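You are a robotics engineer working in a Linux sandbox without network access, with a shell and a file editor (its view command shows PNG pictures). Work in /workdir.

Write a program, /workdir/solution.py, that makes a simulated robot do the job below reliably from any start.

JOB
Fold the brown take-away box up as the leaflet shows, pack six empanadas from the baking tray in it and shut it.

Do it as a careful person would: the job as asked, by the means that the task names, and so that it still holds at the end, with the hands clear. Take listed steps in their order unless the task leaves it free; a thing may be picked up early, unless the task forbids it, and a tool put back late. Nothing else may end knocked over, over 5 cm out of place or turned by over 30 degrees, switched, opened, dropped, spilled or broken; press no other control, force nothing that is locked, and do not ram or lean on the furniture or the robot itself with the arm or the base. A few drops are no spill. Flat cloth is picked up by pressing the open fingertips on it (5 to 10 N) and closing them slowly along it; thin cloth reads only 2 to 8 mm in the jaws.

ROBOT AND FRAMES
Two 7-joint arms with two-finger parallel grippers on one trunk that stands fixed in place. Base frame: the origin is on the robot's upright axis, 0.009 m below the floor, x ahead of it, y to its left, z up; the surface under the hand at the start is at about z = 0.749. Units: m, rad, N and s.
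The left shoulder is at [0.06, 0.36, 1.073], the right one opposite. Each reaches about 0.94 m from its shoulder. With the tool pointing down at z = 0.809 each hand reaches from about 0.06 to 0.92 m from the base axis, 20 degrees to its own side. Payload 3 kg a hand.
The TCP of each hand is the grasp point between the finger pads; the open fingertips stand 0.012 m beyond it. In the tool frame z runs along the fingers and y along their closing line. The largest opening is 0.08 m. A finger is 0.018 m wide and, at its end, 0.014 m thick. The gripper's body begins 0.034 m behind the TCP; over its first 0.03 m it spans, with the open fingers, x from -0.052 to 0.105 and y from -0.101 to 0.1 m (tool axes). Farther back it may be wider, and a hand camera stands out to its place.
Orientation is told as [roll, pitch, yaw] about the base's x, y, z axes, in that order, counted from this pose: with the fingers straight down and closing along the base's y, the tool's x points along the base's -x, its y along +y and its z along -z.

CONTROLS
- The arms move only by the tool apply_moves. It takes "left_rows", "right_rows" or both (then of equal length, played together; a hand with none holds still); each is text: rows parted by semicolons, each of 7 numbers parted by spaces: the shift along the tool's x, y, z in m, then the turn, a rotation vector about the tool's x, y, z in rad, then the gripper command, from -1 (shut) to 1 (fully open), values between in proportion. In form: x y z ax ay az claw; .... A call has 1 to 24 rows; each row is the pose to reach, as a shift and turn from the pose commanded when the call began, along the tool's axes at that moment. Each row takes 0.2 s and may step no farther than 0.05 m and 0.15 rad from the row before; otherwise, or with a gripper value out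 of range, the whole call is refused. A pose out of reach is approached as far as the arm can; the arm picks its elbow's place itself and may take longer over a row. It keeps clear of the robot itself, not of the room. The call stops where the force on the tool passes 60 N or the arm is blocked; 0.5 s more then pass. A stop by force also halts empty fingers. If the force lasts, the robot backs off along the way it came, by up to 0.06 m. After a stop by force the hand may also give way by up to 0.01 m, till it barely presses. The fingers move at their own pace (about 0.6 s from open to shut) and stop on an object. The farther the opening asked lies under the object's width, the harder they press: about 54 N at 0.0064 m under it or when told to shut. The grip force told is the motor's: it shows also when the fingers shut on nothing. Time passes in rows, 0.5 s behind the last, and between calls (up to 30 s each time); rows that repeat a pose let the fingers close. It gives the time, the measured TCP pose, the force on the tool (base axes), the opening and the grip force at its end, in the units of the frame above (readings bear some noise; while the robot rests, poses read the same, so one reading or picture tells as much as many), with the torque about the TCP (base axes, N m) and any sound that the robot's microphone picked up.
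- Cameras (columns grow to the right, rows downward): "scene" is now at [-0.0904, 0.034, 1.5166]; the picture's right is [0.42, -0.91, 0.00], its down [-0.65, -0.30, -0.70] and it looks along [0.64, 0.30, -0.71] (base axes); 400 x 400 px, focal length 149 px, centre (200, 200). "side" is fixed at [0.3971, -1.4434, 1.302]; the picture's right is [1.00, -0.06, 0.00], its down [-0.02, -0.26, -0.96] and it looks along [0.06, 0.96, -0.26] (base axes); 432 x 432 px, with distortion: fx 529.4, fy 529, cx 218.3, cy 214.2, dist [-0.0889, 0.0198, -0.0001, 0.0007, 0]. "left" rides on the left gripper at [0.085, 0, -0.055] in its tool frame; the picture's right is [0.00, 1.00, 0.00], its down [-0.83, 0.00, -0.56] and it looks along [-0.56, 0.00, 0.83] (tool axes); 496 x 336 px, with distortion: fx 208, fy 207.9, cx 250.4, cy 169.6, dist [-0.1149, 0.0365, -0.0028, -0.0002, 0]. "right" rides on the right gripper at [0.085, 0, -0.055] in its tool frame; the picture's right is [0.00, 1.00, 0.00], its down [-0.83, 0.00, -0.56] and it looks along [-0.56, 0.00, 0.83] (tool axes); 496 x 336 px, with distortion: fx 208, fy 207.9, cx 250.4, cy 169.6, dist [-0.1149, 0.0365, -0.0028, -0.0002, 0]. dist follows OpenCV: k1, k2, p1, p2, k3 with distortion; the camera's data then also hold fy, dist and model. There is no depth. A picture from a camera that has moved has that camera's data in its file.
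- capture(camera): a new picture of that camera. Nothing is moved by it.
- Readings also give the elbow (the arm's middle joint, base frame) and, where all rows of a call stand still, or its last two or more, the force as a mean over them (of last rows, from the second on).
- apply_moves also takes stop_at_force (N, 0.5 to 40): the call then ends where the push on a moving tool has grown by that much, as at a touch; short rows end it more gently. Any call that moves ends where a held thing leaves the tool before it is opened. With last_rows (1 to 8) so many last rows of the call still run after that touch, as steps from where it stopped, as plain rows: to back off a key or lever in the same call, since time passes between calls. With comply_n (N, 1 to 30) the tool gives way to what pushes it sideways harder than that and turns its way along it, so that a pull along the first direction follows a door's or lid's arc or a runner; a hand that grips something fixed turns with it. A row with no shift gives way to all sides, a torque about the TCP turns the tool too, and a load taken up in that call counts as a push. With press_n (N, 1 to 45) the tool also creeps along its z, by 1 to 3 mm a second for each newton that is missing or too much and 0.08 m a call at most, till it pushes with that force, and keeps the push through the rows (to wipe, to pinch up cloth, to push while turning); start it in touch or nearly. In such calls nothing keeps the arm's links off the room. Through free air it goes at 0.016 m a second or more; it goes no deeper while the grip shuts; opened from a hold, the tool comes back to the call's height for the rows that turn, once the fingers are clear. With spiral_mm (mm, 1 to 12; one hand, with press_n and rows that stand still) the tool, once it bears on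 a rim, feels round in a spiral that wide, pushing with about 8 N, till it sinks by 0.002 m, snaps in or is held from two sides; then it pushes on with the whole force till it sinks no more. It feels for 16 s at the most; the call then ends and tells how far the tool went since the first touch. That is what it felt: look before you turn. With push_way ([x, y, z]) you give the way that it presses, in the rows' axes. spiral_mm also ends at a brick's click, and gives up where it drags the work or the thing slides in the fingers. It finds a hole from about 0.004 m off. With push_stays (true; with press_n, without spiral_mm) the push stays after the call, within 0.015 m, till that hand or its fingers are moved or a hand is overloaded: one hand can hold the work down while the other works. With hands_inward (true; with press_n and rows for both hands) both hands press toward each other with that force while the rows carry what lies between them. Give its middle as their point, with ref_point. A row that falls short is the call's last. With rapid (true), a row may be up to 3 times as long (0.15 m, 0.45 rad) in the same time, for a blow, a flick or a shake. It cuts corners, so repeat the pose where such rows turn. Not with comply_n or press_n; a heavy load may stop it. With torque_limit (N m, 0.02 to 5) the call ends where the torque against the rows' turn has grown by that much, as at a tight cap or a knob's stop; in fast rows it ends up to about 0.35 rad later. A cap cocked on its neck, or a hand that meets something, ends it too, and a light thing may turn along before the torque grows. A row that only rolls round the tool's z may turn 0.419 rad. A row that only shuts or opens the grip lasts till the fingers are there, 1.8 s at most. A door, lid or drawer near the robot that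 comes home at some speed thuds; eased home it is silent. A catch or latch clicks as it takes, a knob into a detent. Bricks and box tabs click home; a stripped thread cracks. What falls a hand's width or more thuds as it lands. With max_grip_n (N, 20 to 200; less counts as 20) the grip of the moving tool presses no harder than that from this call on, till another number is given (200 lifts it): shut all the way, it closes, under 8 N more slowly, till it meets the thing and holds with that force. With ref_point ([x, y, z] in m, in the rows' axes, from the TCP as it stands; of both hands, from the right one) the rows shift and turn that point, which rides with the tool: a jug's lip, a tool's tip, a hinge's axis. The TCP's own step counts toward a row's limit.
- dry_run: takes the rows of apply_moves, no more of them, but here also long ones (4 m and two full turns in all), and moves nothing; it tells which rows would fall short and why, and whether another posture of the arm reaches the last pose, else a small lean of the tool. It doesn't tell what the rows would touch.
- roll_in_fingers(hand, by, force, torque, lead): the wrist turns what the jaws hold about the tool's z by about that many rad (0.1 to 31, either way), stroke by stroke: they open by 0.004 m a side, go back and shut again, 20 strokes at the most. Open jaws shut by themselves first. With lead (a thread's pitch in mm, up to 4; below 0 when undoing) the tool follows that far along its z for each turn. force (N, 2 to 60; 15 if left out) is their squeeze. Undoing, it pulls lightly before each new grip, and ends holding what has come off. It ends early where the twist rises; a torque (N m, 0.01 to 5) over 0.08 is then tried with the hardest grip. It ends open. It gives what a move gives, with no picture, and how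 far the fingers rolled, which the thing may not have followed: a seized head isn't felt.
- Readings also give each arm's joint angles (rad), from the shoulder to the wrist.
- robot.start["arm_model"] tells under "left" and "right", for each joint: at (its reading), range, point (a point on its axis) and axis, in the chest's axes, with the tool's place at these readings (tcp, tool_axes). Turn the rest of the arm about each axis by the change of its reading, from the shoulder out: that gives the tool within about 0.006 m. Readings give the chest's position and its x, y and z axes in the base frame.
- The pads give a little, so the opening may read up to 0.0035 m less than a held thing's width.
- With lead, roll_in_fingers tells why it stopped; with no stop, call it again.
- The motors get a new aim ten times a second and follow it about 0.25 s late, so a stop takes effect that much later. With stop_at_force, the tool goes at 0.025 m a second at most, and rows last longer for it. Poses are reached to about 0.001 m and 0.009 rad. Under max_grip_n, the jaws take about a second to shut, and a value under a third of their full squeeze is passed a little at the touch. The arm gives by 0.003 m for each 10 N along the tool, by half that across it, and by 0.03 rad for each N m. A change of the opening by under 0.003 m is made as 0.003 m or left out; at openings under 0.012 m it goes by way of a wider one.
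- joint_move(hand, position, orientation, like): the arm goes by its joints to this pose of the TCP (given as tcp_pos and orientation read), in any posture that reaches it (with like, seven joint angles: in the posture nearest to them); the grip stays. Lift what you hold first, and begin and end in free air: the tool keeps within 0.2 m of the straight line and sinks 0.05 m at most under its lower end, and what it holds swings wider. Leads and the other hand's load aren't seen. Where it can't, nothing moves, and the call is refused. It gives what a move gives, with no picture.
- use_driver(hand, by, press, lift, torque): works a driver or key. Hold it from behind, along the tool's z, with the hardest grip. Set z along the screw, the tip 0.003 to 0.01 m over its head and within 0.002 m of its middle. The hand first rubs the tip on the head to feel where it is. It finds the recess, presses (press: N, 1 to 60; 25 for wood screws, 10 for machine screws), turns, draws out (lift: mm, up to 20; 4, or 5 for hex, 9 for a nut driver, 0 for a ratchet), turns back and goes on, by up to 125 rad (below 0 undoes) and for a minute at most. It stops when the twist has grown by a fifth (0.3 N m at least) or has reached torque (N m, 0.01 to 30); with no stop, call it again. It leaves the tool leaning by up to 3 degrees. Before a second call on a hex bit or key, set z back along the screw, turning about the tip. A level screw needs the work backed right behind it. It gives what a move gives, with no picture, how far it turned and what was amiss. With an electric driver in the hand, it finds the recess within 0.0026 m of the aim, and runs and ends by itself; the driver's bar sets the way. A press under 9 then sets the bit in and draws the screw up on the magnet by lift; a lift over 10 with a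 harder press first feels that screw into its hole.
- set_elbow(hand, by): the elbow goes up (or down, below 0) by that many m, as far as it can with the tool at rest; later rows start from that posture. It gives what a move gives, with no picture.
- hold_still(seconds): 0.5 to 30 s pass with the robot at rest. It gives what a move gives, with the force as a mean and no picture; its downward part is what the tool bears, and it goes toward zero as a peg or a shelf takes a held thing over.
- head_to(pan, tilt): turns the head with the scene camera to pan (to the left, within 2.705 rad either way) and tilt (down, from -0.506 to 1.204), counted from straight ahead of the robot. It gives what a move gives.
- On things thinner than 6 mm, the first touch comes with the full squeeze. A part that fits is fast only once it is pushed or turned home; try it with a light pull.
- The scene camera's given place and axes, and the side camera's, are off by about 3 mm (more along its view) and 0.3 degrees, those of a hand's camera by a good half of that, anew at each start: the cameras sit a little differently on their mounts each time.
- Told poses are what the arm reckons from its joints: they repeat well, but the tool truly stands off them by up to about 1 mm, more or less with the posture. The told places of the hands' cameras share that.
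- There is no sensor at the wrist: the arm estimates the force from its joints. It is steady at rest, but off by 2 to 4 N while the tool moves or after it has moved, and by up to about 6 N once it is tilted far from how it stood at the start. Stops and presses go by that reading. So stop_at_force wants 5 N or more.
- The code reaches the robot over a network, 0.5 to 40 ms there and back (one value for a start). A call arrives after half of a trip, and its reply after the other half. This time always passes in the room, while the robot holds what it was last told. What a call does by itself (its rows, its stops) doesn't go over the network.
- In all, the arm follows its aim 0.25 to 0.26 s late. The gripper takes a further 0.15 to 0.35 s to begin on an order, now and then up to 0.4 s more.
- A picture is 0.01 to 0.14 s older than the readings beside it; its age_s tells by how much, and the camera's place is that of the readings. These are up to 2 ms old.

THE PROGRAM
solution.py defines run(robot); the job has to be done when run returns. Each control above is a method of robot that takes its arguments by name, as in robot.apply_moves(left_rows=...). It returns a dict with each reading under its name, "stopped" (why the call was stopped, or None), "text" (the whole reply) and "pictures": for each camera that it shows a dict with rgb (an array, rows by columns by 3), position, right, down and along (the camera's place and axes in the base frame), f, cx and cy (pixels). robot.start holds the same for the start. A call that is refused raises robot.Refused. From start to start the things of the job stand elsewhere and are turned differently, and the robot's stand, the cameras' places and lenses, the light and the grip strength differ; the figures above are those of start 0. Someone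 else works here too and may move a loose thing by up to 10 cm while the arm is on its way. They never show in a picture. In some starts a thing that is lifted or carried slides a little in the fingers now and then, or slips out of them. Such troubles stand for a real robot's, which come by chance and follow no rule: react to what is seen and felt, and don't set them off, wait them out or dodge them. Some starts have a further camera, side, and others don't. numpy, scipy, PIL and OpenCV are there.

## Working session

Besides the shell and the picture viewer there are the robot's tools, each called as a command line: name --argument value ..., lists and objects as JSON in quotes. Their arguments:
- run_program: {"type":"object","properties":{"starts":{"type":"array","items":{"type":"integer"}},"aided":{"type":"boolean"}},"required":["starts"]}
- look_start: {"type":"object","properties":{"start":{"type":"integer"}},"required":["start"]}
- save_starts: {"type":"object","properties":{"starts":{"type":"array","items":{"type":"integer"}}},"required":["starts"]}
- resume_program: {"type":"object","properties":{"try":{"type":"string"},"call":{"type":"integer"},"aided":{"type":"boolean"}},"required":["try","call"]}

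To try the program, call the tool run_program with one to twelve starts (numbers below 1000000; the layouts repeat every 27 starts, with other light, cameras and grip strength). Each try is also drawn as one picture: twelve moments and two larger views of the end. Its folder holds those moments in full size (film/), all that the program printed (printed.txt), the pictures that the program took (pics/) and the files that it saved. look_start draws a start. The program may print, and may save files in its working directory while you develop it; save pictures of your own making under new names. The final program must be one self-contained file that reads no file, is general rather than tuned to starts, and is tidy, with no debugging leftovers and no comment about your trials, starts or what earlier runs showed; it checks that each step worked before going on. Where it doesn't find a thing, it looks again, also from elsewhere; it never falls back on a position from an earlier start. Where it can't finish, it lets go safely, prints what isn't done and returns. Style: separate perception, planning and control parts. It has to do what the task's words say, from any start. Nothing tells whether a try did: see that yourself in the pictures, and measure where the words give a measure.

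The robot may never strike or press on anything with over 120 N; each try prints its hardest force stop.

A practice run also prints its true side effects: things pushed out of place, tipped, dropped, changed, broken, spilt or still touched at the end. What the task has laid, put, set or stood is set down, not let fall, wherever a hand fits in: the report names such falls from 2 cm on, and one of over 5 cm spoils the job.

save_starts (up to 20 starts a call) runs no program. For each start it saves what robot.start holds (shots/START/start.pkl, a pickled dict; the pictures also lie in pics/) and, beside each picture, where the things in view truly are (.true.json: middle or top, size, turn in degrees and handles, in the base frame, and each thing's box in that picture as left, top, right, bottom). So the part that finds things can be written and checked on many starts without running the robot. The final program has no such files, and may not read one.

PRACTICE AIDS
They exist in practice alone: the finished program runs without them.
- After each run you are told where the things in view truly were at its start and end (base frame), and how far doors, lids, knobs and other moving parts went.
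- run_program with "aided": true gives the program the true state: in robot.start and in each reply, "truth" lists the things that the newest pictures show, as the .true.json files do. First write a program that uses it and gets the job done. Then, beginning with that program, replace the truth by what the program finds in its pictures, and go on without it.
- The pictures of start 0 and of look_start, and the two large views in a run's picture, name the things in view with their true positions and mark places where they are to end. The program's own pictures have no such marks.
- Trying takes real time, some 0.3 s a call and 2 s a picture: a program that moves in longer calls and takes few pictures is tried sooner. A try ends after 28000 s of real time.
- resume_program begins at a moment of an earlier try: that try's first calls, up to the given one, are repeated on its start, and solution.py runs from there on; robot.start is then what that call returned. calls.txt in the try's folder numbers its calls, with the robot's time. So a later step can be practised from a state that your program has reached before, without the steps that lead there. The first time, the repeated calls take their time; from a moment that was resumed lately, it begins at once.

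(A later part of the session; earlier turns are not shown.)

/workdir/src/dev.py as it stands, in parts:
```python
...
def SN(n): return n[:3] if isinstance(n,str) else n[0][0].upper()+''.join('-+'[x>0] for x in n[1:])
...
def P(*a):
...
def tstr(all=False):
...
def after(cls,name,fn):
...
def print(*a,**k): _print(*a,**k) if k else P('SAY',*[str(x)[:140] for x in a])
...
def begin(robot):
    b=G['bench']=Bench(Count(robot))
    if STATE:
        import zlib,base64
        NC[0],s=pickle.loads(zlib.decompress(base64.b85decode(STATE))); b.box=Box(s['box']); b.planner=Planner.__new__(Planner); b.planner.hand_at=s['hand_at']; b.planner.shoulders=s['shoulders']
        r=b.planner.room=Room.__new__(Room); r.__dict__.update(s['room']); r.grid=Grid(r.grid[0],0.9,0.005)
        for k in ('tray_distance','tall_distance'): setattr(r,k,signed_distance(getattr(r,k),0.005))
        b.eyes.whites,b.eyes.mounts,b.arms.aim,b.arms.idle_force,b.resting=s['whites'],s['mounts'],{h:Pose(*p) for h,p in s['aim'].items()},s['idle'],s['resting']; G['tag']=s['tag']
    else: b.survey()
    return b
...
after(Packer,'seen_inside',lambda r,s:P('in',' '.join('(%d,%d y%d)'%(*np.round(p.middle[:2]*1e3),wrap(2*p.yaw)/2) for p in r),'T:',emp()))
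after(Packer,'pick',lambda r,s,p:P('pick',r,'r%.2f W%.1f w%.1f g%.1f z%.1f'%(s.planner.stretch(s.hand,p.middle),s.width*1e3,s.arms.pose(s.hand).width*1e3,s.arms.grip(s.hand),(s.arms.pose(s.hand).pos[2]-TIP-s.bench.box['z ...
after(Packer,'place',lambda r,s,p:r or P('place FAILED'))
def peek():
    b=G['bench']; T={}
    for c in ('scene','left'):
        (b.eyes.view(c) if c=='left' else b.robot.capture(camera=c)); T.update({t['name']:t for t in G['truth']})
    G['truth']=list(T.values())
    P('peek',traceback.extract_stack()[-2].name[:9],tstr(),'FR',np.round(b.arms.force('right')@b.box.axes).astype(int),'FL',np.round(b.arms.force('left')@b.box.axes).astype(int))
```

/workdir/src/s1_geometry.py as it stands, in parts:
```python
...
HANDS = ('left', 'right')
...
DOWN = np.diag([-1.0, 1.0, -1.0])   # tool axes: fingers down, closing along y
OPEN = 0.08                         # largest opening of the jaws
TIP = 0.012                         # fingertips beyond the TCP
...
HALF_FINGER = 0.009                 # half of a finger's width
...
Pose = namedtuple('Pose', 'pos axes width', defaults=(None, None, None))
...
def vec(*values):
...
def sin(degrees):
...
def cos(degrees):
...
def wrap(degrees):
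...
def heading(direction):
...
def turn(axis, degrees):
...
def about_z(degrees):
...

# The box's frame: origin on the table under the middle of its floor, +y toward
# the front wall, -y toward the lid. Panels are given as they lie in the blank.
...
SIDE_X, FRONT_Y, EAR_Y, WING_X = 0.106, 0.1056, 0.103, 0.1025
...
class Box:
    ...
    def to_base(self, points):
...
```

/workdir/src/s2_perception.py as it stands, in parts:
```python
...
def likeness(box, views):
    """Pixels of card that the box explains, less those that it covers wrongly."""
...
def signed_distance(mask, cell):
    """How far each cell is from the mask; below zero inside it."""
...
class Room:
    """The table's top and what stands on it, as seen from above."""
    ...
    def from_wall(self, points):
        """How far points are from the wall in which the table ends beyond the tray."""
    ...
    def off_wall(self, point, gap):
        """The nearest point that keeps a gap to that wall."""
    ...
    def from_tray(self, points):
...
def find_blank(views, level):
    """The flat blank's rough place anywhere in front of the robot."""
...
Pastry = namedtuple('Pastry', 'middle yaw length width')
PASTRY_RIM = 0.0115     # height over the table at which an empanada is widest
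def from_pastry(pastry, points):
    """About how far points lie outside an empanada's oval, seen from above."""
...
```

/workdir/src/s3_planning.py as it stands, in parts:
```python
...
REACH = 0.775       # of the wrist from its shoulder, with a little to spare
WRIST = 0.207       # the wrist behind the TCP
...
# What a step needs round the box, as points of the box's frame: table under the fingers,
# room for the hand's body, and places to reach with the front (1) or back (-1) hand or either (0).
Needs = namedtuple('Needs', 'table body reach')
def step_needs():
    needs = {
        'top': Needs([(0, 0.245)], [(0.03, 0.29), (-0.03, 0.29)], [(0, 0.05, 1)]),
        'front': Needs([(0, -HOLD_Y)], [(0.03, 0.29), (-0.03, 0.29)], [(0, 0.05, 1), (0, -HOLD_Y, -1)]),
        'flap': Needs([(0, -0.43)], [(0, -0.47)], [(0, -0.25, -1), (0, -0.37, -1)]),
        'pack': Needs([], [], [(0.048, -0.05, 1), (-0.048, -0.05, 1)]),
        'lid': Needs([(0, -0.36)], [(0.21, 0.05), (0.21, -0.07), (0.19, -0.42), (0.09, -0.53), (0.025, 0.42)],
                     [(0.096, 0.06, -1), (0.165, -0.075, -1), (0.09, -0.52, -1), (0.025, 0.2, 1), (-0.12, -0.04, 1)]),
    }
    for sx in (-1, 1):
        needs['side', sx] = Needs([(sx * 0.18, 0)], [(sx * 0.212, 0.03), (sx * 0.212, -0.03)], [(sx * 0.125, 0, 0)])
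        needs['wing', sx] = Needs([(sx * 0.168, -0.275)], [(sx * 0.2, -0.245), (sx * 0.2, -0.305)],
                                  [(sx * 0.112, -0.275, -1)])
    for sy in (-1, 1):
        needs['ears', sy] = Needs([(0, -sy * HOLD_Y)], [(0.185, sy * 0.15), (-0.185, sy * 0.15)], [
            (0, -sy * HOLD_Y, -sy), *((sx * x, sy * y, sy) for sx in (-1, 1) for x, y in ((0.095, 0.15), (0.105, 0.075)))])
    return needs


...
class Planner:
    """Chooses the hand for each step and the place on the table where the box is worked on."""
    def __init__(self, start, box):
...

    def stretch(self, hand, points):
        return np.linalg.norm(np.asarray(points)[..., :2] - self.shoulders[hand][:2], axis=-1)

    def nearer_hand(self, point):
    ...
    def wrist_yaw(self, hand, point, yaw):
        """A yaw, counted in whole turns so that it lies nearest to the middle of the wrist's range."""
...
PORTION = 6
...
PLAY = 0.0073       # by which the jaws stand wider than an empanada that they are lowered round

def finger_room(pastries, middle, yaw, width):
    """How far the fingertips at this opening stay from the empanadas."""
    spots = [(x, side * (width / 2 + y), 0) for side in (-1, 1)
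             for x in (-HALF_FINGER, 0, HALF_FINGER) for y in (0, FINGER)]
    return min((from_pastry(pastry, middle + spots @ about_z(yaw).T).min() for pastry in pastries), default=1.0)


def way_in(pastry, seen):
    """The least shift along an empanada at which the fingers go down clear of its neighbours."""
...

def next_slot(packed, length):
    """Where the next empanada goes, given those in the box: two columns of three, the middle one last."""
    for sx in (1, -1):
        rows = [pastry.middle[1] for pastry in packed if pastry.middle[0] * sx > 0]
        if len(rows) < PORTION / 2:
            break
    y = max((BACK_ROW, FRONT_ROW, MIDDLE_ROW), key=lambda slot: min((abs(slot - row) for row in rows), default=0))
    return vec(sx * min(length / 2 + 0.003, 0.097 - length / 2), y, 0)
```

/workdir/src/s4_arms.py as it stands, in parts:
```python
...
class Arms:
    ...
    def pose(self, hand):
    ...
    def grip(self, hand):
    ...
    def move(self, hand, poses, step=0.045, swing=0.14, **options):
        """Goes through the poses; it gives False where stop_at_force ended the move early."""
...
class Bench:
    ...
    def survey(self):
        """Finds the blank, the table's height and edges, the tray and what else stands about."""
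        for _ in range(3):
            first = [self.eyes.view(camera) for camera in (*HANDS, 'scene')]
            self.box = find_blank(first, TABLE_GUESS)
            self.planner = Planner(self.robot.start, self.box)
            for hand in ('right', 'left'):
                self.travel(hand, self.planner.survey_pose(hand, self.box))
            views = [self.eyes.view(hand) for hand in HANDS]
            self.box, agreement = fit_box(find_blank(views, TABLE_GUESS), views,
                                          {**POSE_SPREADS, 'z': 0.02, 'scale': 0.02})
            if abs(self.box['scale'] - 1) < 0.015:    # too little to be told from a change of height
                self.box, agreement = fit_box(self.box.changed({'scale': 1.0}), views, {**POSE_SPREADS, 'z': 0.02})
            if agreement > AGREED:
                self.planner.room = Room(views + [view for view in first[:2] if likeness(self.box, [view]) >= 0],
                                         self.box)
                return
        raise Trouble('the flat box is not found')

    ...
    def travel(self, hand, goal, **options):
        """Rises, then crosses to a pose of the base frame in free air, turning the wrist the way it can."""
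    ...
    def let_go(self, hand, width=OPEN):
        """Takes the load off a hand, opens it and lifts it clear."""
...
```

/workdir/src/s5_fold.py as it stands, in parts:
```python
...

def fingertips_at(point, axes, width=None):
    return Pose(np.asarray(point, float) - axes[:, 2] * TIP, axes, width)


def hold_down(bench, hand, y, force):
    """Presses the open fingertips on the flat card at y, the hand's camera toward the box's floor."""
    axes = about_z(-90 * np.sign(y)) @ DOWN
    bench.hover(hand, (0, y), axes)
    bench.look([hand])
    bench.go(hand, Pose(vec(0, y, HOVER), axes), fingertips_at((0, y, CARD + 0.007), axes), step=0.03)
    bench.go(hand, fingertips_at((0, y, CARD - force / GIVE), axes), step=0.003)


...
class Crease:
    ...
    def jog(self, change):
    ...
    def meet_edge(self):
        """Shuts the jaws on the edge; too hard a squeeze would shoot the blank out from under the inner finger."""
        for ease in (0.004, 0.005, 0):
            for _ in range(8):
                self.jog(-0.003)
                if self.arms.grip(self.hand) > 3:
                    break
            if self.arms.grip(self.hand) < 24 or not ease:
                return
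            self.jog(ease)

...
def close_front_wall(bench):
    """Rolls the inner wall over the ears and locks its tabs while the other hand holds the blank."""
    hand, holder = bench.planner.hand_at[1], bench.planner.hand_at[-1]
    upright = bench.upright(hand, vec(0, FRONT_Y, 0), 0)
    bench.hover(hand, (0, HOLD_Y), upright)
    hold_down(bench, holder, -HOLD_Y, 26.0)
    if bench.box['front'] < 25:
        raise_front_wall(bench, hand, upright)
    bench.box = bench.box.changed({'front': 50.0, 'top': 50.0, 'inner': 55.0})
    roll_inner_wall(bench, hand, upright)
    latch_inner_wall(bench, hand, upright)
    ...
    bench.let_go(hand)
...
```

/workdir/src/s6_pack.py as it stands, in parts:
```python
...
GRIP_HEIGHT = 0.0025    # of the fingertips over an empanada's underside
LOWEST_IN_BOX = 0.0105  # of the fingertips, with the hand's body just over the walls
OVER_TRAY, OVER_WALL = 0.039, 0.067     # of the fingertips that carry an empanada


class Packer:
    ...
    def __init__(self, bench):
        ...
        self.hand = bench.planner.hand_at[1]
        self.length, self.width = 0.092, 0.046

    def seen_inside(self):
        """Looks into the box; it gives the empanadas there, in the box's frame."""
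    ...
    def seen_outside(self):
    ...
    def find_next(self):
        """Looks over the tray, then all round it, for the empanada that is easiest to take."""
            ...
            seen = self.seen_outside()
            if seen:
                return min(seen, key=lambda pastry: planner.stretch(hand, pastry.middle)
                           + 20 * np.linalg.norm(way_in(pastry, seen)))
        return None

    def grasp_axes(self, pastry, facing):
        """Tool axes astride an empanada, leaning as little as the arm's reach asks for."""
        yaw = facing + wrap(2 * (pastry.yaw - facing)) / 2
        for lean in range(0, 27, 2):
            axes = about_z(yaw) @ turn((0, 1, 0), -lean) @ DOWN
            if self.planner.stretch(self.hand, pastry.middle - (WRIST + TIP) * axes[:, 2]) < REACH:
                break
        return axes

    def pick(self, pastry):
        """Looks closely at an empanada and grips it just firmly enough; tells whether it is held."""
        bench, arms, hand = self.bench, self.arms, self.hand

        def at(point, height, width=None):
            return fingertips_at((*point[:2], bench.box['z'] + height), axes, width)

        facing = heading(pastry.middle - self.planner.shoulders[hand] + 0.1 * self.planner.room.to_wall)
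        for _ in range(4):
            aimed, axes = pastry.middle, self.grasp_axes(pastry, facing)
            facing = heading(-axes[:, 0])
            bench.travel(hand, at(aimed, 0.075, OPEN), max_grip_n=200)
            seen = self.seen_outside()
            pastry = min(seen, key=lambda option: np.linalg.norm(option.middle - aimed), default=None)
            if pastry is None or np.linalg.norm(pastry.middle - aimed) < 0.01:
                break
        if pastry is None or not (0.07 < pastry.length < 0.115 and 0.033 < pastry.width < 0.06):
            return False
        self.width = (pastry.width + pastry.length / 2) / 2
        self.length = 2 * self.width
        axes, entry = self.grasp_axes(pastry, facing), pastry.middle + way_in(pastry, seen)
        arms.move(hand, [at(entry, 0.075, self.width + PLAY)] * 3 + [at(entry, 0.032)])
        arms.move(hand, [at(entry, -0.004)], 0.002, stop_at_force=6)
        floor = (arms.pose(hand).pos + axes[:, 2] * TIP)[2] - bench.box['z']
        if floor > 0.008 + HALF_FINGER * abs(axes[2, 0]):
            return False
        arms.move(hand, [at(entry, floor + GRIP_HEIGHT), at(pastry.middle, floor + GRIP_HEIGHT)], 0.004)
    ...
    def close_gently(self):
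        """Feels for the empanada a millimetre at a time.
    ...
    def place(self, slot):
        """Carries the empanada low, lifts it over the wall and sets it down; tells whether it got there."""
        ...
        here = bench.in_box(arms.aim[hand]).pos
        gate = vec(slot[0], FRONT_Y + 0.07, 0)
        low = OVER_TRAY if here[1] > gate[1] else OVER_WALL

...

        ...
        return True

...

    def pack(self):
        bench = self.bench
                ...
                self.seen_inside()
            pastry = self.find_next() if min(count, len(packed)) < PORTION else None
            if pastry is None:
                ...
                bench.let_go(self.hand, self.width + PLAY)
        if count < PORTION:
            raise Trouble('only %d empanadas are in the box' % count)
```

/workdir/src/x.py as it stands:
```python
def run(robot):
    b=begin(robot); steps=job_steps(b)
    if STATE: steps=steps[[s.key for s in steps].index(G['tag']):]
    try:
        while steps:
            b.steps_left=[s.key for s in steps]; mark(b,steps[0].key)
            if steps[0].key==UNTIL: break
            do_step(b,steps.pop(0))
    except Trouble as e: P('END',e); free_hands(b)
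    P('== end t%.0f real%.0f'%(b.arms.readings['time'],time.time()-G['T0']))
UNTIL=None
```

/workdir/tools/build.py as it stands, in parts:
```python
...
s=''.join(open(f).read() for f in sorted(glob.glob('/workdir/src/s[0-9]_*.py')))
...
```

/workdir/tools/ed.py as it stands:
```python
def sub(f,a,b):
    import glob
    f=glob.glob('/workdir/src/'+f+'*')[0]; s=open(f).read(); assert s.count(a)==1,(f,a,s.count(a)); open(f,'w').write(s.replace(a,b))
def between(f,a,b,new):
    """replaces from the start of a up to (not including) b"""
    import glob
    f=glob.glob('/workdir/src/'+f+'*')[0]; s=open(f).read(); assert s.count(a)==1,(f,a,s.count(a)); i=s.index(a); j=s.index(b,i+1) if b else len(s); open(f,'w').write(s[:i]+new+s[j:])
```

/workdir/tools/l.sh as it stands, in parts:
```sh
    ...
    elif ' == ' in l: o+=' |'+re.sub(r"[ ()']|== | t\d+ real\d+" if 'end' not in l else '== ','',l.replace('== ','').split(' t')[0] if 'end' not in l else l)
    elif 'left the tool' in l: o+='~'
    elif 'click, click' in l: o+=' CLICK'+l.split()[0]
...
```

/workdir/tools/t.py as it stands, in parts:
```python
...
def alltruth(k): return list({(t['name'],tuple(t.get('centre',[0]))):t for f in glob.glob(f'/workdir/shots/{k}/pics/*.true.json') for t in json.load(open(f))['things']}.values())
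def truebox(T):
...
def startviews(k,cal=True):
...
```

View /workdir/v/c.png

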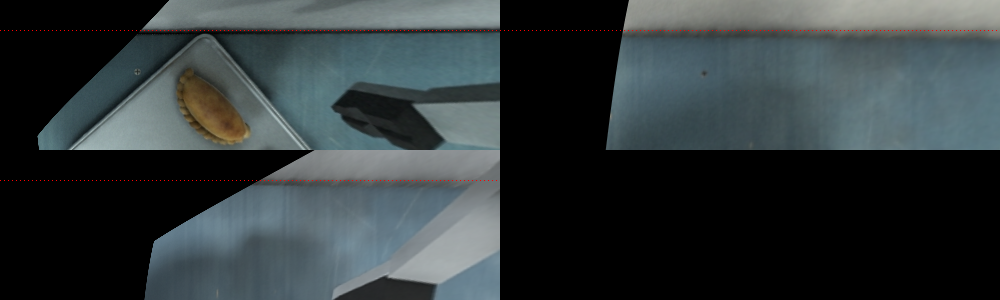

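```bash
cd /workdir && python - <<'E'
exec(open('tools/ed.py').read())
between('s5','def fingertips_at','def hold_down','')
sub('s1','''# The box's frame: origin''','''def fingertips_at(point, axes, width=None):
    return Pose(np.asarray(point, float) - axes[:, 2] * TIP, axes, width)


# The box's frame: origin''')
sub('s3','''def next_slot(''','''def plan_grasp(planner, hand, pastry, seen):
    """How to take an empanada: plainly across its middle, or else as the wall and the arm's reach allow."""
    facing = heading(pastry.middle - planner.shoulders[hand])
    others = [other for other in seen if other is not pastry]

    def option(yaw, lean, twist=0, shift=0.0):
        axes = about_z(yaw + twist) @ turn((0, 1, 0), -lean) @ DOWN
        middle = pastry.middle + about_z(yaw) @ vec(shift, 0, 0)
        corners = middle + (HAND_CORNERS - (0, 0, TIP)) @ axes.T
        over_others = np.any([from_pastry(other, corners) < 0.015 for other in others], 0)
        margins = (planner.room.from_wall(corners).min() - 0.012,
                   (corners[:, 2] - middle[2] - 0.003 - 0.02 * over_others).min(),
                   REACH - planner.stretch(hand, middle - (WRIST + TIP) * axes[:, 2]),
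                   (150 - planner.wrist_yaw(hand, middle, yaw + twist)[1]) / 1000)
        effort = abs(wrap(yaw - facing)) / 60 + abs(lean) / 10 + abs(twist) / 4 + abs(shift) / 0.005
        return Grasp(middle, axes, abs(lean) <= 12 and not twist and not shift, -np.minimum(margins, 0).sum(), effort)

    def best(*choices):
        return min((option(*choice) for choice in product((pastry.yaw, pastry.yaw + 180), *choices)),
                   key=lambda grasp: grasp.effort + 2000 * grasp.missed)

    plain = best(range(-12, 13, 2))
    if plain.missed < 0.002:
        return plain
    return best(range(-36, 21, 4), range(-32, 33, 8), np.arange(-2, 3) * 0.009)


def opening_for(pastry, middle, yaw):
    """The opening with which the fingers go down on both sides of an empanada."""
    widths = np.arange(pastry.width + PLAY, OPEN, 0.001)
    return next((width for width in widths if finger_room([pastry], middle, yaw, width) > 0.4 * PLAY), OPEN)


def next_slot(''')
sub('s3','''

def finger_room(''','''
# The outermost points of the hand's body, its motor, its camera and the wrist, in tool axes.
HAND_CORNERS = np.array([
    *product((-0.03, 0.03), (-0.102, 0.102), (-0.034, -0.1)), *product((-0.052,), (-0.04, 0, 0.04), (-0.034, -0.07)),
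    *product((0.07, 0.105), (-0.025, 0.025), (-0.031, -0.1)),
    *((0.07 * cos(angle), 0.07 * sin(angle), z) for angle in range(0, 360, 45) for z in (-0.11, -0.29))])

Grasp = namedtuple('Grasp', 'middle axes plain missed effort')


def finger_room(''')
between('s6','            if seen:\n','    def jog','''            if seen:
                return min(seen, key=lambda pastry: self.difficulty(pastry, seen)), seen
        return None, []

    def difficulty(self, pastry, seen):
        grasp = plan_grasp(self.planner, self.hand, pastry, seen)
        failures = sum(np.linalg.norm(spot - pastry.middle) < 0.02 for spot in self.failed)
        return (self.planner.stretch(self.hand, pastry.middle) + 20 * np.linalg.norm(way_in(pastry, seen))
                + 2 * (not grasp.plain) + 100 * grasp.missed + failures)

    def look_closely(self, pastry, seen):
        """Goes over an empanada, following it if it has moved; it gives it and all that are seen from there."""
        bench = self.bench
        for _ in range(4):
            aimed, grasp = pastry.middle, plan_grasp(self.planner, self.hand, pastry, seen)
            over = vec(*self.planner.room.off_wall(grasp.middle, 0.13)[:2], bench.box['z'] + OVER_PASTRY)
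            bench.travel(self.hand, fingertips_at(over, grasp.axes, OPEN), max_grip_n=200)
            seen = self.seen_outside()
            pastry = min(seen, key=lambda option: np.linalg.norm(option.middle - aimed), default=None)
            if pastry is None or np.linalg.norm(pastry.middle - aimed) < 0.01:
                break
        return pastry, seen

    def pick(self, pastry, seen):
        """Grips an empanada just firmly enough; tells whether it is held so that it can be carried."""
        bench, arms, hand = self.bench, self.arms, self.hand

        def at(point, height, width=None):
            return fingertips_at((*point[:2], bench.box['z'] + height), grasp.axes, width)

        pastry, seen = self.look_closely(pastry, seen)
        if pastry is None or not (0.07 < pastry.length < 0.115 and 0.033 < pastry.width < 0.06):
            return False
        self.width = (pastry.width + pastry.length / 2) / 2
        self.length = 2 * self.width
        grasp = plan_grasp(self.planner, hand, pastry, seen)
        if grasp.missed > 0.008:
            return False
        entry = grasp.middle + way_in(pastry, seen) * grasp.plain
        opening = opening_for(pastry._replace(width=self.width), grasp.middle, heading(grasp.axes[:, 0]))
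        arms.move(hand, [at(self.planner.room.off_wall(entry, 0.13), OVER_PASTRY, opening)] * 2)
        arms.move(hand, [at(entry, OVER_PASTRY), at(entry, 0.032)], 0.02)
        arms.move(hand, [at(entry, -0.004)], 0.002, stop_at_force=6)
        floor = (arms.pose(hand).pos + grasp.axes[:, 2] * TIP)[2] - bench.box['z']
        ground = floor - HALF_FINGER * abs(grasp.axes[2, 0])
        if ground > TRAY_RIM + 0.004:
            return False
        on_rim = ground > TRAY_RIM - 0.0015
        height = floor + (0.001 if on_rim else GRIP_HEIGHT)
        arms.move(hand, [at(entry, height), at(grasp.middle, height)], 0.004)
        if not self.close_gently():
            return False
        if on_rim or not grasp.plain:
            arms.move(hand, [at(grasp.middle + self.way_out(pastry), height + 0.001)], 0.005)
            return False
        return True

    def way_out(self, pastry):
        """The shift that brings an empanada from an awkward place toward an open one."""
        room = self.planner.room
        goal = room.tray if room.from_tray(pastry.middle[None])[0] < 0 else self.bench.box.to_base((0, GATE_Y, 0))
        shift = (goal - pastry.middle) * (1, 1, 0)
        return shift * min(1.0, 0.09 / np.linalg.norm(shift))

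''')
sub('s6','''        self.length, self.width = 0.092, 0.046
''','''        self.length, self.width = 0.092, 0.046
        self.failed = []    # where an empanada was not got
''')
sub('s6','''OVER_TRAY, OVER_WALL = 0.039, 0.067     # of the fingertips that carry an empanada
''','''OVER_PASTRY = 0.075     # of the fingertips of a hand that looks at an empanada
OVER_TRAY, OVER_WALL = 0.039, 0.067     # of the fingertips that carry an empanada
TRAY_RIM = 0.009        # of the tray's rim
GATE_Y = FRONT_Y + 0.07     # where a carried empanada rises to cross the front wall
''')
sub('s6','vec(slot[0], FRONT_Y + 0.07, 0)','vec(slot[0], GATE_Y, 0)')
sub('s6','''        for _ in range(8):
            self.jog(-0.0021)''','''        for _ in np.arange(0.75 * self.width, self.arms.pose(self.hand).width, 0.001):
            self.jog(-0.0021)''')
sub('s6','''    def pack(self):''','''    def give_up(self):
        """Sets down what the hand may still hold, and opens it no wider than needed."""
        arms, hand = self.arms, self.hand
        pos, axes, width = arms.pose(hand)
        height = (pos + axes[:, 2] * TIP)[2] - self.bench.box['z']
        if arms.grip(hand) > 0.7 and height > 0.018:
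            arms.move(hand, [Pose(pos - (0, 0, height - 0.007))], 0.002, stop_at_force=6)
        self.bench.let_go(hand, min(width + 0.009, OPEN))

    def pack(self):''')
between('s6',"            pastry = self.find_next() if","        if count < PORTION",'''            pastry, seen = self.find_next() if len(packed) < PORTION else (None, [])
            if pastry is None:
                break
            with suppress(Trouble):
                if self.pick(pastry, seen) and self.place(next_slot(packed, self.length)):
                    count += 1
                    continue
            self.failed.append(pastry.middle)
            self.give_up()
''')
E
cat > tools/room.py <<'E'
exec(open('/workdir/tools/t.py').read())
def layout(k):
    """planner with a room made from the start pictures and the truth"""
    d,V=startviews(k); T=alltruth(k); box=truebox(T) or find_blank(list(V.values()),.749)
    E=[Pastry(vec(*t['centre'][:2],box['z']+PASTRY_RIM),t['yaw'],*t['size'][:2]) for t in T if t['name']=='empanada']
    R=Room.__new__(Room)
    try: R.__init__([V['left'],V['right'],V['scene']],box)
    except Trouble: pass
    R.tray=np.mean([e.middle for e in E],0); P=np.array([e.middle[:2] for e in E]); u=np.linalg.svd(P-P.mean(0))[2]
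    R.tray_distance=signed_distance((np.abs((R.grid.points[...,:2]-R.tray[:2])@u.T)<(.172,.0925)).all(-1),.005)
    pl=Planner(d,box); pl.room=R
    return pl,box,E,V
E
python - <<'E'
exec(open('tools/room.py').read())
for k in range(27):
    pl,box,E,V=layout(k); R=pl.room; o=[]; t=time.time()
    dmin=min(R.from_wall(e.middle) for e in E)
    while E:
        G=[plan_grasp(pl,'left',e,E) for e in E]
        i=int(np.argmin([pl.stretch('left',e.middle)+2*(not g.plain)+100*g.missed for e,g in zip(E,G)])); g=G[i]; e=E.pop(i)
        lean=np.degrees(np.arcsin(-g.axes[2,0])); yaw=heading(-g.axes[:,0]); f=wrap(yaw-heading(e.middle-pl.shoulders['left']))
        if abs(lean)>1 or not g.plain or abs(f)>90: o.append('[%s l%.0f t%.0f s%.0f f%.0f m%.0f]'%('P' if g.plain else 'drag',lean,wrap(2*(yaw-e.yaw))/2,np.linalg.norm(g.middle-e.middle)*1e3,f,g.missed*1e3))
    print(k,np.round(np.sort(R.half)*2,2),'d%.0f'%(dmin*1e3),*o)
E
```

```text
0 [0.8  1.23] d118
1 [0.82 1.22] d147
2 [0.83 1.23] d145
3 [0.81 1.22] d158
4 [0.82 1.22] d162
5 [0.82 1.23] d79 [drag l16 t8 s0 f39 m-0]
6 [0.82 1.22] d207 [P l6 t0 s0 f-7 m-0] [P l10 t0 s0 f-7 m-0]
7 [0.83 1.22] d121 [P l10 t0 s0 f16 m-0] [drag l20 t0 s0 f28 m-0]
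8 [0.8  1.22] d218
9 [0.81 1.22] d73 [P l4 t0 s0 f76 m-0]
10 [0.81 1.21] d206
11 [0.84 1.23] d218
12 [0.81 1.23] d95 [P l10 t0 s0 f67 m-0] [drag l-32 t-8 s0 f-120 m-0] [drag l-36 t-24 s0 f-127 m-0] [drag l-36 t-32 s18 f-137 m2] [drag l-36 t-32 s18 f-147 m15]
13 [0.81 1.21] d80 [drag l-32 t0 s9 f-64 m-0]
14 [0.81 1.21] d122
15 [0.82 1.22] d187
16 [0.83 1.23] d88 [P l6 t0 s0 f104 m-0]
17 [0.81 1.23] d205
18 [0.8  1.21] d74 [drag l16 t0 s0 f33 m-0]
19 [0.83 1.23] d115 [P l12 t0 s0 f-40 m2]
20 [0.81 1.21] d153
21 [0.81 1.21] d114 [P l12 t0 s0 f-11 m2]
22 [0.81 1.22] d72 [P l4 t0 s0 f58 m-0] [P l6 t0 s0 f69 m-0]
23 [0.81 1.22] d122
24 [0.82 1.22] d150
25 [0.81 1.21] d136
26 [0.81 1.21] d103 [drag l20 t16 s0 f9 m0]
```

```bash
cd /workdir && python - <<'E'
exec(open('tools/room.py').read())
for k in (12,7,19):
    pl,box,E,V=layout(k); R=pl.room
    print(k,box.origin,box['yaw'],R.to_wall)
    for e in E: print('  ',e.middle[:2],e.yaw,'L%.2f R%.2f'%(pl.stretch('left',e.middle),pl.stretch('right',e.middle)),'wall %.3f'%R.from_wall(e.middle),[(g.plain,round(g.missed,3),round(g.effort,1)) for g in [plan_grasp(pl,h,e,[]) for h in HANDS]])
E
```

```text
12 [ 0.5256 -0.425   0.7484] -44.03694554908553 [0.5351 0.8448 0.    ]
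   [ 0.8   -0.093] -136.0 L0.87 R0.79 wall 0.214 [(False, np.float64(0.002), np.float64(16.9)), (True, np.float64(-0.0), np.float64(0.8))]
   [0.819 0.036] -135.0 L0.83 R0.86 wall 0.095 [(False, np.float64(-0.0), np.float64(7.1)), (False, np.float64(-0.0), np.float64(5.9))]
   [ 0.744 -0.032] -143.0 L0.79 R0.76 wall 0.192 [(True, np.float64(-0.0), np.float64(2.1)), (True, np.float64(-0.0), np.float64(0.2))]
   [ 0.67 -0.1 ] -134.0 L0.76 R0.66 wall 0.289 [(True, np.float64(-0.0), np.float64(1.4)), (True, np.float64(-0.0), np.float64(0.4))]
   [ 0.874 -0.025] -140.0 L0.90 R0.88 wall 0.117 [(False, np.float64(0.015), np.float64(17.1)), (False, np.float64(-0.0), np.float64(7.9))]
   [ 0.725 -0.161] -141.0 L0.84 R0.69 wall 0.312 [(False, np.float64(-0.0), np.float64(11.3)), (True, np.float64(-0.0), np.float64(0.4))]
7 [ 0.6546 -0.0588  0.7334] -6.1705287586934014 [0.1891 0.982  0.    ]
   [0.799 0.311] 19.0 L0.74 R1.00 wall 0.252 [(True, np.float64(-0.0), np.float64(0.4)), (False, np.float64(0.078), np.float64(15.8))]
   [0.667 0.346] 22.0 L0.61 R0.93 wall 0.242 [(True, np.float64(-0.0), np.float64(0.4)), (False, np.float64(0.012), np.float64(15.7))]
   [0.702 0.268] 27.0 L0.65 R0.90 wall 0.312 [(True, np.float64(-0.0), np.float64(0.6)), (False, np.float64(-0.0), np.float64(8.1))]
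   [0.896 0.353] 28.0 L0.84 R1.10 wall 0.192 [(False, np.float64(-0.0), np.float64(2.5)), (False, np.float64(0.178), np.float64(12.0))]
   [0.862 0.432] 21.0 L0.81 R1.13 wall 0.121 [(True, np.float64(-0.0), np.float64(1.3)), (False, np.float64(0.207), np.float64(15.8))]
   [0.764 0.389] 26.0 L0.70 R1.03 wall 0.182 [(True, np.float64(-0.0), np.float64(0.4)), (False, np.float64(0.108), np.float64(13.9))]
19 [ 0.6611 -0.0863  0.7444] -27.627132035203292 [0.2399 0.9708 0.    ]
   [0.859 0.221] -50.0 L0.81 R0.99 wall 0.225 [(True, np.float64(0.002), np.float64(1.9)), (False, np.float64(0.143), np.float64(13.2))]
   [0.8   0.166] -43.0 L0.76 R0.91 wall 0.292 [(True, np.float64(-0.0), np.float64(0.5)), (False, np.float64(0.049), np.float64(13.3))]
   [0.721 0.368] -49.0 L0.66 R0.98 wall 0.115 [(True, np.float64(-0.0), np.float64(0.8)), (False, np.float64(0.157), np.float64(13.2))]
   [0.79  0.294] -45.0 L0.73 R0.98 wall 0.171 [(True, np.float64(-0.0), np.float64(0.7)), (False, np.float64(0.137), np.float64(13.2))]
   [0.732 0.239] -52.0 L0.68 R0.90 wall 0.238 [(True, np.float64(-0.0), np.float64(0.7)), (False, np.float64(0.068), np.float64(16.6))]
   [0.663 0.313] -44.0 L0.60 R0.90 wall 0.183 [(True, np.float64(-0.0), np.float64(0.7)), (False, np.float64(0.069), np.float64(16.7))]
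```

```bash
cd /workdir && python - <<'E'
exec(open('tools/ed.py').read())
sub('s3',"# room for the hand's body, and places to reach with the front (1) or back (-1) hand or either (0).","# room for the hand's body, and places to reach with the hand at the front (1), at the back (-1)\n# or at the tray, or with either (0).")
sub('s3',"[(0.048, -0.05, 1), (-0.048, -0.05, 1)]","[(x, y, 'tray') for x in (-0.048, 0.048) for y in (-0.05, 0.05, 0.175)]")
sub('s3',"""    def stretch(self""","""    def learn(self, room):
        self.room = room
        self.hand_at['tray'] = self.nearer_hand(room.tray)

    def stretch(self""")
between('s4',"                self.planner.room = Room","                return\n","""                useful = [view for view in first[:2] if likeness(self.box, [view]) >= 0]
                self.planner.learn(Room(views + useful, self.box))
""")
sub('s6',"bench.planner.hand_at[1]","bench.planner.hand_at['tray']")
sub('dev.py',"b.eyes.whites,b.eyes.mounts,b.arms.aim","b.planner.learn(r)\n        b.eyes.whites,b.eyes.mounts,b.arms.aim")
sub('dev.py',"lambda r,s,p:P('pick'","lambda r,s,p,seen:P('pick'")
between('dev.py',"def peek",None,'''def _glance(r,s,h):
    a=G.pop('ag',''); t=tstr(True)
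    if float(a.split()[-1])<0.8: P('glance',a,t)
after(Bench,'glance',_glance)
def _ang(*names): return ' '.join('%s=%.0f'%(SN(n),G['ang'].get(n,0)) for n in names)
for _n in ('tuck_wings','tuck_flap','check'):
    after(Lid,_n,lambda r,s,*a,_n=_n:P('>',_n[-5:],'spot%d,%d'%tuple(np.round(np.array(s.spot)*1e3)),_ang('back','lid',('wing',-1),('wing',1),'flap')))
''')
E
sed -i "s/    elif 'left the tool' in l/    elif ' > ' in l: o+=' '+l.split(' > ')[1]+';'\n    elif 'left the tool' in l/" tools/l.sh; python tools/build.py src/x.py
```

```text
(no output)
```

run_program --starts '[12,5,0,17]' --aided true

```text
start 12: the program ran to its end; ended at 442 s after 326 calls; force stops 0; side effects: none; picture: runs/075_start12/film.png
truly, at the start (base frame, m): brown take-away box middle [0.526, -0.425, 0.75], turned 136.0 degrees; empanada middle [0.8, -0.093, 0.764], turned -136.0 degrees; brown take-away box inside top [0.525, -0.426, 0.751], turned 136.0 degrees; empanada middle [0.819, 0.036, 0.764], turned -135.0 degrees; empanada middle [0.744, -0.032, 0.764], turned -143.0 degrees; empanada middle [0.67, -0.1, 0.764], turned -134.0 degrees; empanada middle [0.874, -0.025, 0.764], turned -140.0 degrees; empanada middle [0.725, -0.161, 0.764], turned -141.0 degrees; brown take-away box right side middle [0.43, -0.333, 0.75], turned to 0.0 degrees (shut 90.0, open 0.0); brown take-away box front wall middle [0.617, -0.33, 0.75], turned to -0.0 degrees (shut 90.0, open 0.0); brown take-away box right front ear middle [0.522, -0.238, 0.75], turned to -0.0 degrees (shut 90.0, open 0.0); brown take-away box wall top middle [0.637, -0.309, 0.75], turned to -0.0 degrees (shut 90.0, open 0.0); brown take-away box inner wall middle [0.657, -0.288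, 0.75], turned to -0.0 degrees (shut 90.0, open 0.0); brown take-away box back wall middle [0.434, -0.52, 0.75], turned to -0.0 degrees (shut 90.0, open 0.0); brown take-away box left side middle [0.621, -0.517, 0.75], turned to 0.0 degrees (shut 90.0, open 0.0); brown take-away box right back ear middle [0.339, -0.428, 0.75], turned to 0.0 degrees (shut 90.0, open 0.0)
truly, at the end (base frame, m): brown take-away box middle [0.439, -0.306, 0.75], turned 171.0 degrees; empanada middle [0.8, -0.093, 0.764], turned -136.0 degrees; brown take-away box inside top [0.439, -0.307, 0.751], turned 171.0 degrees; empanada middle [0.819, 0.036, 0.764], turned -135.0 degrees; empanada middle [0.744, -0.032, 0.764], turned -143.0 degrees; empanada middle [0.67, -0.1, 0.764], turned -134.0 degrees; empanada middle [0.874, -0.025, 0.764], turned -140.0 degrees; empanada middle [0.725, -0.161, 0.764], turned -141.0 degrees; brown take-away box right side middle [0.33, -0.289, 0.776], turned to 81.1 degrees (shut 90.0, open 0.0); brown take-away box right front ear middle [0.35, -0.158, 0.775], turned to -1.0 degrees (shut 90.0, open 0.0); brown take-away box right back ear middle [0.31, -0.419, 0.775], turned to -1.1 degrees (shut 90.0, open 0.0); brown take-away box front wall middle [0.46, -0.175, 0.75], turned to 0.0 degrees (shut 90.0, open 0.0); brown take-away box back wall middle [0.419, -0.436, 0.75], turned to -0.0 degrees (shut 90.0, open 0.0); brown take-away box wall top middle [0.464, -0.147, 0.75], turned to 0.0 degrees (shut 90.0, open 0.0); brown take-away box left side middle [0.549, -0.323, 0.776], turned to 80.1 degrees (shut 90.0, open 0.0); brown take-away box inner wall middle [0.468, -0.118, 0.75], turned to 0.0 degrees (shut 90.0, open 0.0)
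truly, parts that move: brown take-away box right side turns from 90 (shut) to 0 (open) degrees: 0 at the start, 0 to 139.9 on the way, 81.1 at the end; brown take-away box front wall turns from 90 (shut) to 0 (open) degrees: -0 at the start, -0 to -0 on the way, 0 at the end; brown take-away box right front ear turns from 90 (shut) to 0 (open) degrees: -0 at the start, -8.1 to -0 on the way, -1 at the end; brown take-away box wall top turns from 90 (shut) to 0 (open) degrees: -0 at the start, -0 to -0 on the way, 0 at the end; brown take-away box inner wall turns from 90 (shut) to 0 (open) degrees: -0 at the start, -0 to -0 on the way, 0 at the end; brown take-away box back wall turns from 90 (shut) to 0 (open) degrees: -0 at the start, -0 to -0 on the way, -0 at the end; brown take-away box left side turns from 90 (shut) to 0 (open) degrees: 0 at the start, 0 to 137.6 on the way, 80.1 at the end; brown take-away box right back ear turns from 90 (shut) to 0 (open) degrees: 0 at the start, -8.1 to 0 on the way, -1.1 at the end

start 5: the program ran to its end; ended at 1512 s after 1071 calls; force stops 0; side effects: none; picture: runs/075_start5/film.png
truly, at the start (base frame, m): brown take-away box middle [0.611, 0.116, 0.743], turned 164.0 degrees; empanada middle [0.617, 0.49, 0.758], turned -125.0 degrees; brown take-away box inside top [0.61, 0.115, 0.745], turned 164.0 degrees; empanada middle [0.487, 0.445, 0.758], turned -123.0 degrees; empanada middle [0.555, 0.536, 0.758], turned -132.0 degrees; empanada middle [0.624, 0.628, 0.758], turned -124.0 degrees; empanada middle [0.685, 0.582, 0.758], turned -129.0 degrees; empanada middle [0.549, 0.399, 0.758], turned -130.0 degrees; brown take-away box back wall middle [0.574, -0.011, 0.743], turned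 to -0.0 degrees (shut 90.0, open 0.0); brown take-away box left back ear middle [0.701, -0.047, 0.743], turned to 0.0 degrees (shut 90.0, open 0.0); brown take-away box left side middle [0.738, 0.079, 0.743], turned to 0.0 degrees (shut 90.0, open 0.0); brown take-away box right back ear middle [0.447, 0.026, 0.743], turned to 0.0 degrees (shut 90.0, open 0.0); baking tray middle [0.587, 0.513, 0.747], turned -37.0 degrees; brown take-away box right side middle [0.483, 0.153, 0.743], turned to 0.0 degrees (shut 90.0, open 0.0); brown take-away box lid middle [0.539, -0.133, 0.743], turned to 0.0 degrees (shut 90.0, open 0.0); brown take-away box left lid wing middle [0.656, -0.171, 0.743], turned to 0.0 degrees (shut 90.0, open 0.0)
truly, at the end (base frame, m): brown take-away box middle [0.561, 0.034, 0.743], turned -170.0 degrees; empanada middle [0.621, -0.023, 0.756], turned -166.0 degrees; brown take-away box inside top [0.561, 0.032, 0.745], turned -170.0 degrees; empanada middle [0.6, 0.1, 0.756], turned -173.0 degrees; empanada middle [0.61, 0.037, 0.756], turned -169.0 degrees; empanada middle [0.527, -0.041, 0.756], turned -169.0 degrees; empanada middle [0.509, 0.083, 0.756], turned -172.0 degrees; empanada middle [0.519, 0.02, 0.756], turned -169.0 degrees; brown take-away box wall top middle [0.543, 0.135, 0.796], turned to 81.7 degrees (shut 90.0, open 0.0); brown take-away box right front ear middle [0.467, 0.122, 0.77], turned to 89.6 degrees (shut 90.0, open 0.0); brown take-away box front wall middle [0.542, 0.138, 0.77], turned to 89.5 degrees (shut 90.0, open 0.0); brown take-away box inner wall middle [0.543, 0.132, 0.771], turned to 97.4 degrees (shut 90.0, open 0.0); brown take-away box lid flap middle [0.544, 0.129, 0.771], turned to 90.0 degrees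 (shut 90.0, open 0.0); brown take-away box right back ear middle [0.502, -0.081, 0.77], turned to 90.0 degrees (shut 90.0, open 0.0); brown take-away box right lid wing middle [0.459, 0.016, 0.773], turned to 88.0 degrees (shut 90.0, open 0.0); brown take-away box lid middle [0.561, 0.03, 0.794], turned to 90.4 degrees (shut 90.0, open 0.0)
truly, parts that move: brown take-away box back wall turns from 90 (shut) to 0 (open) degrees: -0 at the start, -0.6 to 90.5 on the way, 90.5 at the end; brown take-away box left back ear turns from 90 (shut) to 0 (open) degrees: 0 at the start, -5.1 to 154.3 on the way, 90 at the end; brown take-away box left side turns from 90 (shut) to 0 (open) degrees: 0 at the start, 0 to 138.4 on the way, 89.3 at the end; brown take-away box right back ear turns from 90 (shut) to 0 (open) degrees: 0 at the start, 0 to 154.4 on the way, 90 at the end; brown take-away box right side turns from 90 (shut) to 0 (open) degrees: 0 at the start, 0 to 135.3 on the way, 89.3 at the end; brown take-away box lid turns from 90 (shut) to 0 (open) degrees: 0 at the start, 0 to 90.4 on the way, 90.4 at the end; brown take-away box left lid wing turns from 90 (shut) to 0 (open) degrees: 0 at the start, 0 to 101.8 on the way, 88 at the end; brown take-away box right lid wing turns from 90 (shut) to 0 (open) degrees: 0 at the start, 0 to 101.2 on the way, 88 at the end

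start 0: the program ran to its end; ended at 1986 s after 1465 calls; force stops 0; side effects: none; picture: runs/075_start0/film.png
truly, at the start (base frame, m): brown take-away box middle [0.619, 0.177, 0.751], turned 163.0 degrees; empanada middle [0.58, 0.619, 0.766], turned -163.0 degrees; brown take-away box inside top [0.618, 0.176, 0.752], turned 163.0 degrees; empanada middle [0.447, 0.662, 0.766], turned -166.0 degrees; empanada middle [0.552, 0.699, 0.766], turned -158.0 degrees; empanada middle [0.475, 0.582, 0.766], turned -159.0 degrees; empanada middle [0.371, 0.545, 0.766], turned -164.0 degrees; empanada middle [0.343, 0.625, 0.766], turned -157.0 degrees; brown take-away box right back ear middle [0.454, 0.09, 0.751], turned to 0.0 degrees (shut 90.0, open 0.0); brown take-away box back wall middle [0.58, 0.051, 0.751], turned to -0.0 degrees (shut 90.0, open 0.0); brown take-away box right side middle [0.492, 0.216, 0.751], turned to 0.0 degrees (shut 90.0, open 0.0); brown take-away box right lid wing middle [0.424, -0.039, 0.751], turned to 0.0 degrees (shut 90.0, open 0.0); brown take-away box lid middle [0.543, -0.071, 0.751], turned to 0.0 degrees (shut 90.0, open 0.0); brown take-away box left back ear middle [0.707, 0.013, 0.751], turned to 0.0 degrees (shut 90.0, open 0.0); brown take-away box left side middle [0.745, 0.138, 0.751], turned to 0.0 degrees (shut 90.0, open 0.0); baking tray middle [0.461, 0.621, 0.754], turned -71.0 degrees
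truly, at the end (base frame, m): brown take-away box middle [0.52, 0.031, 0.751], turned -155.0 degrees; empanada middle [0.593, -0.013, 0.764], turned -153.0 degrees; brown take-away box inside top [0.521, 0.029, 0.752], turned -155.0 degrees; empanada middle [0.542, 0.11, 0.764], turned -152.0 degrees; empanada middle [0.567, 0.045, 0.764], turned -156.0 degrees; empanada middle [0.506, -0.056, 0.764], turned -152.0 degrees; empanada middle [0.448, 0.069, 0.764], turned -151.0 degrees; empanada middle [0.477, 0.004, 0.764], turned -154.0 degrees; brown take-away box wall top middle [0.477, 0.124, 0.804], turned to 82.3 degrees (shut 90.0, open 0.0); brown take-away box front wall middle [0.476, 0.127, 0.777], turned to 89.5 degrees (shut 90.0, open 0.0); brown take-away box inner wall middle [0.478, 0.121, 0.778], turned to 96.8 degrees (shut 90.0, open 0.0); brown take-away box lid flap middle [0.479, 0.119, 0.777], turned to 89.7 degrees (shut 90.0, open 0.0); brown take-away box right front ear middle [0.407, 0.092, 0.777], turned to 89.6 degrees (shut 90.0, open 0.0); brown take-away box right back ear middle [0.492, -0.095, 0.777], turned to 90.0 degrees (shut 90.0, open 0.0); brown take-away box left front ear middle [0.547, 0.157, 0.777], turned to 89.6 degrees (shut 90.0, open 0.0); brown take-away box lid middle [0.522, 0.027, 0.801], turned to 90.6 degrees (shut 90.0, open 0.0)
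truly, parts that move: brown take-away box right back ear turns from 90 (shut) to 0 (open) degrees: 0 at the start, -1.8 to 153.6 on the way, 90 at the end; brown take-away box back wall turns from 90 (shut) to 0 (open) degrees: -0 at the start, -0.8 to 90.5 on the way, 90.5 at the end; brown take-away box right side turns from 90 (shut) to 0 (open) degrees: 0 at the start, 0 to 136.5 on the way, 89.3 at the end; brown take-away box right lid wing turns from 90 (shut) to 0 (open) degrees: 0 at the start, 0 to 101 on the way, 88 at the end; brown take-away box lid turns from 90 (shut) to 0 (open) degrees: 0 at the start, -1.8 to 90.6 on the way, 90.6 at the end; brown take-away box left back ear turns from 90 (shut) to 0 (open) degrees: 0 at the start, -7.8 to 153.3 on the way, 90 at the end; brown take-away box left side turns from 90 (shut) to 0 (open) degrees: 0 at the start, 0 to 139.7 on the way, 89.3 at the end; brown take-away box lid flap turns from 90 (shut) to 0 (open) degrees: 0 at the start, 0 to 146.1 on the way, 89.7 at the end

start 17: the program ran to its end; ended at 2111 s after 1384 calls; force stops 1, the hardest at 60 N; side effects: none; picture: runs/075_start17/film.png
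truly, at the start (base frame, m): brown take-away box middle [0.496, 0.123, 0.734], turned 156.0 degrees; empanada middle [0.539, 0.518, 0.748], turned -173.0 degrees; brown take-away box inside top [0.495, 0.121, 0.736], turned 156.0 degrees; empanada middle [0.648, 0.541, 0.748], turned -165.0 degrees; empanada middle [0.446, 0.42, 0.748], turned -171.0 degrees; empanada middle [0.664, 0.466, 0.748], turned -170.0 degrees; empanada middle [0.43, 0.495, 0.748], turned -164.0 degrees; empanada middle [0.555, 0.443, 0.748], turned -166.0 degrees; brown take-away box left side middle [0.617, 0.069, 0.734], turned to 0.0 degrees (shut 90.0, open 0.0); brown take-away box left back ear middle [0.563, -0.051, 0.734], turned to 0.0 degrees (shut 90.0, open 0.0); brown take-away box left front ear middle [0.671, 0.189, 0.734], turned to -0.0 degrees (shut 90.0, open 0.0); baking tray middle [0.547, 0.48, 0.737], turned -78.0 degrees; brown take-away box back wall middle [0.442, 0.002, 0.734], turned to -0.0 degrees (shut 90.0, open 0.0); box leaflet middle [0.897, 0.218, 0.866], turned -77.0 degrees; brown take-away box left lid wing middle [0.501, -0.168, 0.734], turned to 0.0 degrees (shut 90.0, open 0.0); brown take-away box front wall middle [0.55, 0.243, 0.734], turned to -0.0 degrees (shut 90.0, open 0.0)
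truly, at the end (base frame, m): brown take-away box middle [0.53, 0.104, 0.734], turned 178.0 degrees; empanada middle [0.58, 0.033, 0.746], turned -180.0 degrees; brown take-away box inside top [0.53, 0.103, 0.736], turned 178.0 degrees; empanada middle [0.586, 0.16, 0.746], turned 174.0 degrees; empanada middle [0.481, 0.036, 0.746], turned -179.0 degrees; empanada middle [0.582, 0.095, 0.746], turned 178.0 degrees; empanada middle [0.489, 0.166, 0.746], turned 178.0 degrees; empanada middle [0.484, 0.099, 0.746], turned 178.0 degrees; brown take-away box wall top middle [0.535, 0.207, 0.787], turned to 83.0 degrees (shut 90.0, open 0.0); brown take-away box right front ear middle [0.457, 0.21, 0.761], turned to 89.6 degrees (shut 90.0, open 0.0); brown take-away box front wall middle [0.535, 0.21, 0.761], turned to 89.5 degrees (shut 90.0, open 0.0); brown take-away box inner wall middle [0.534, 0.204, 0.762], turned to 96.2 degrees (shut 90.0, open 0.0); brown take-away box lid flap middle [0.534, 0.201, 0.76], turned to 89.5 degrees (shut 90.0, open 0.0); brown take-away box lid middle [0.53, 0.1, 0.785], turned to 90.9 degrees (shut 90.0, open 0.0); brown take-away box right lid wing middle [0.428, 0.108, 0.763], turned to 88.0 degrees (shut 90.0, open 0.0); brown take-away box right side middle [0.424, 0.108, 0.761], turned to 89.3 degrees (shut 90.0, open 0.0)
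truly, parts that move: brown take-away box left side turns from 90 (shut) to 0 (open) degrees: 0 at the start, 0 to 137.2 on the way, 89.3 at the end; brown take-away box left back ear turns from 90 (shut) to 0 (open) degrees: 0 at the start, -3 to 153.8 on the way, 89.9 at the end; brown take-away box left front ear turns from 90 (shut) to 0 (open) degrees: -0 at the start, -3 to 153.3 on the way, 89.6 at the end; brown take-away box back wall turns from 90 (shut) to 0 (open) degrees: -0 at the start, -0.7 to 90.5 on the way, 90.4 at the end; brown take-away box left lid wing turns from 90 (shut) to 0 (open) degrees: 0 at the start, 0 to 104.5 on the way, 88 at the end; brown take-away box front wall turns from 90 (shut) to 0 (open) degrees: -0 at the start, -0.1 to 92.6 on the way, 89.5 at the end; brown take-away box lid flap turns from 90 (shut) to 0 (open) degrees: 0 at the start, 0 to 147.6 on the way, 89.5 at the end; brown take-away box lid turns from 90 (shut) to 0 (open) degrees: -0 at the start, -1.8 to 90.9 on the way, 90.9 at the end
```

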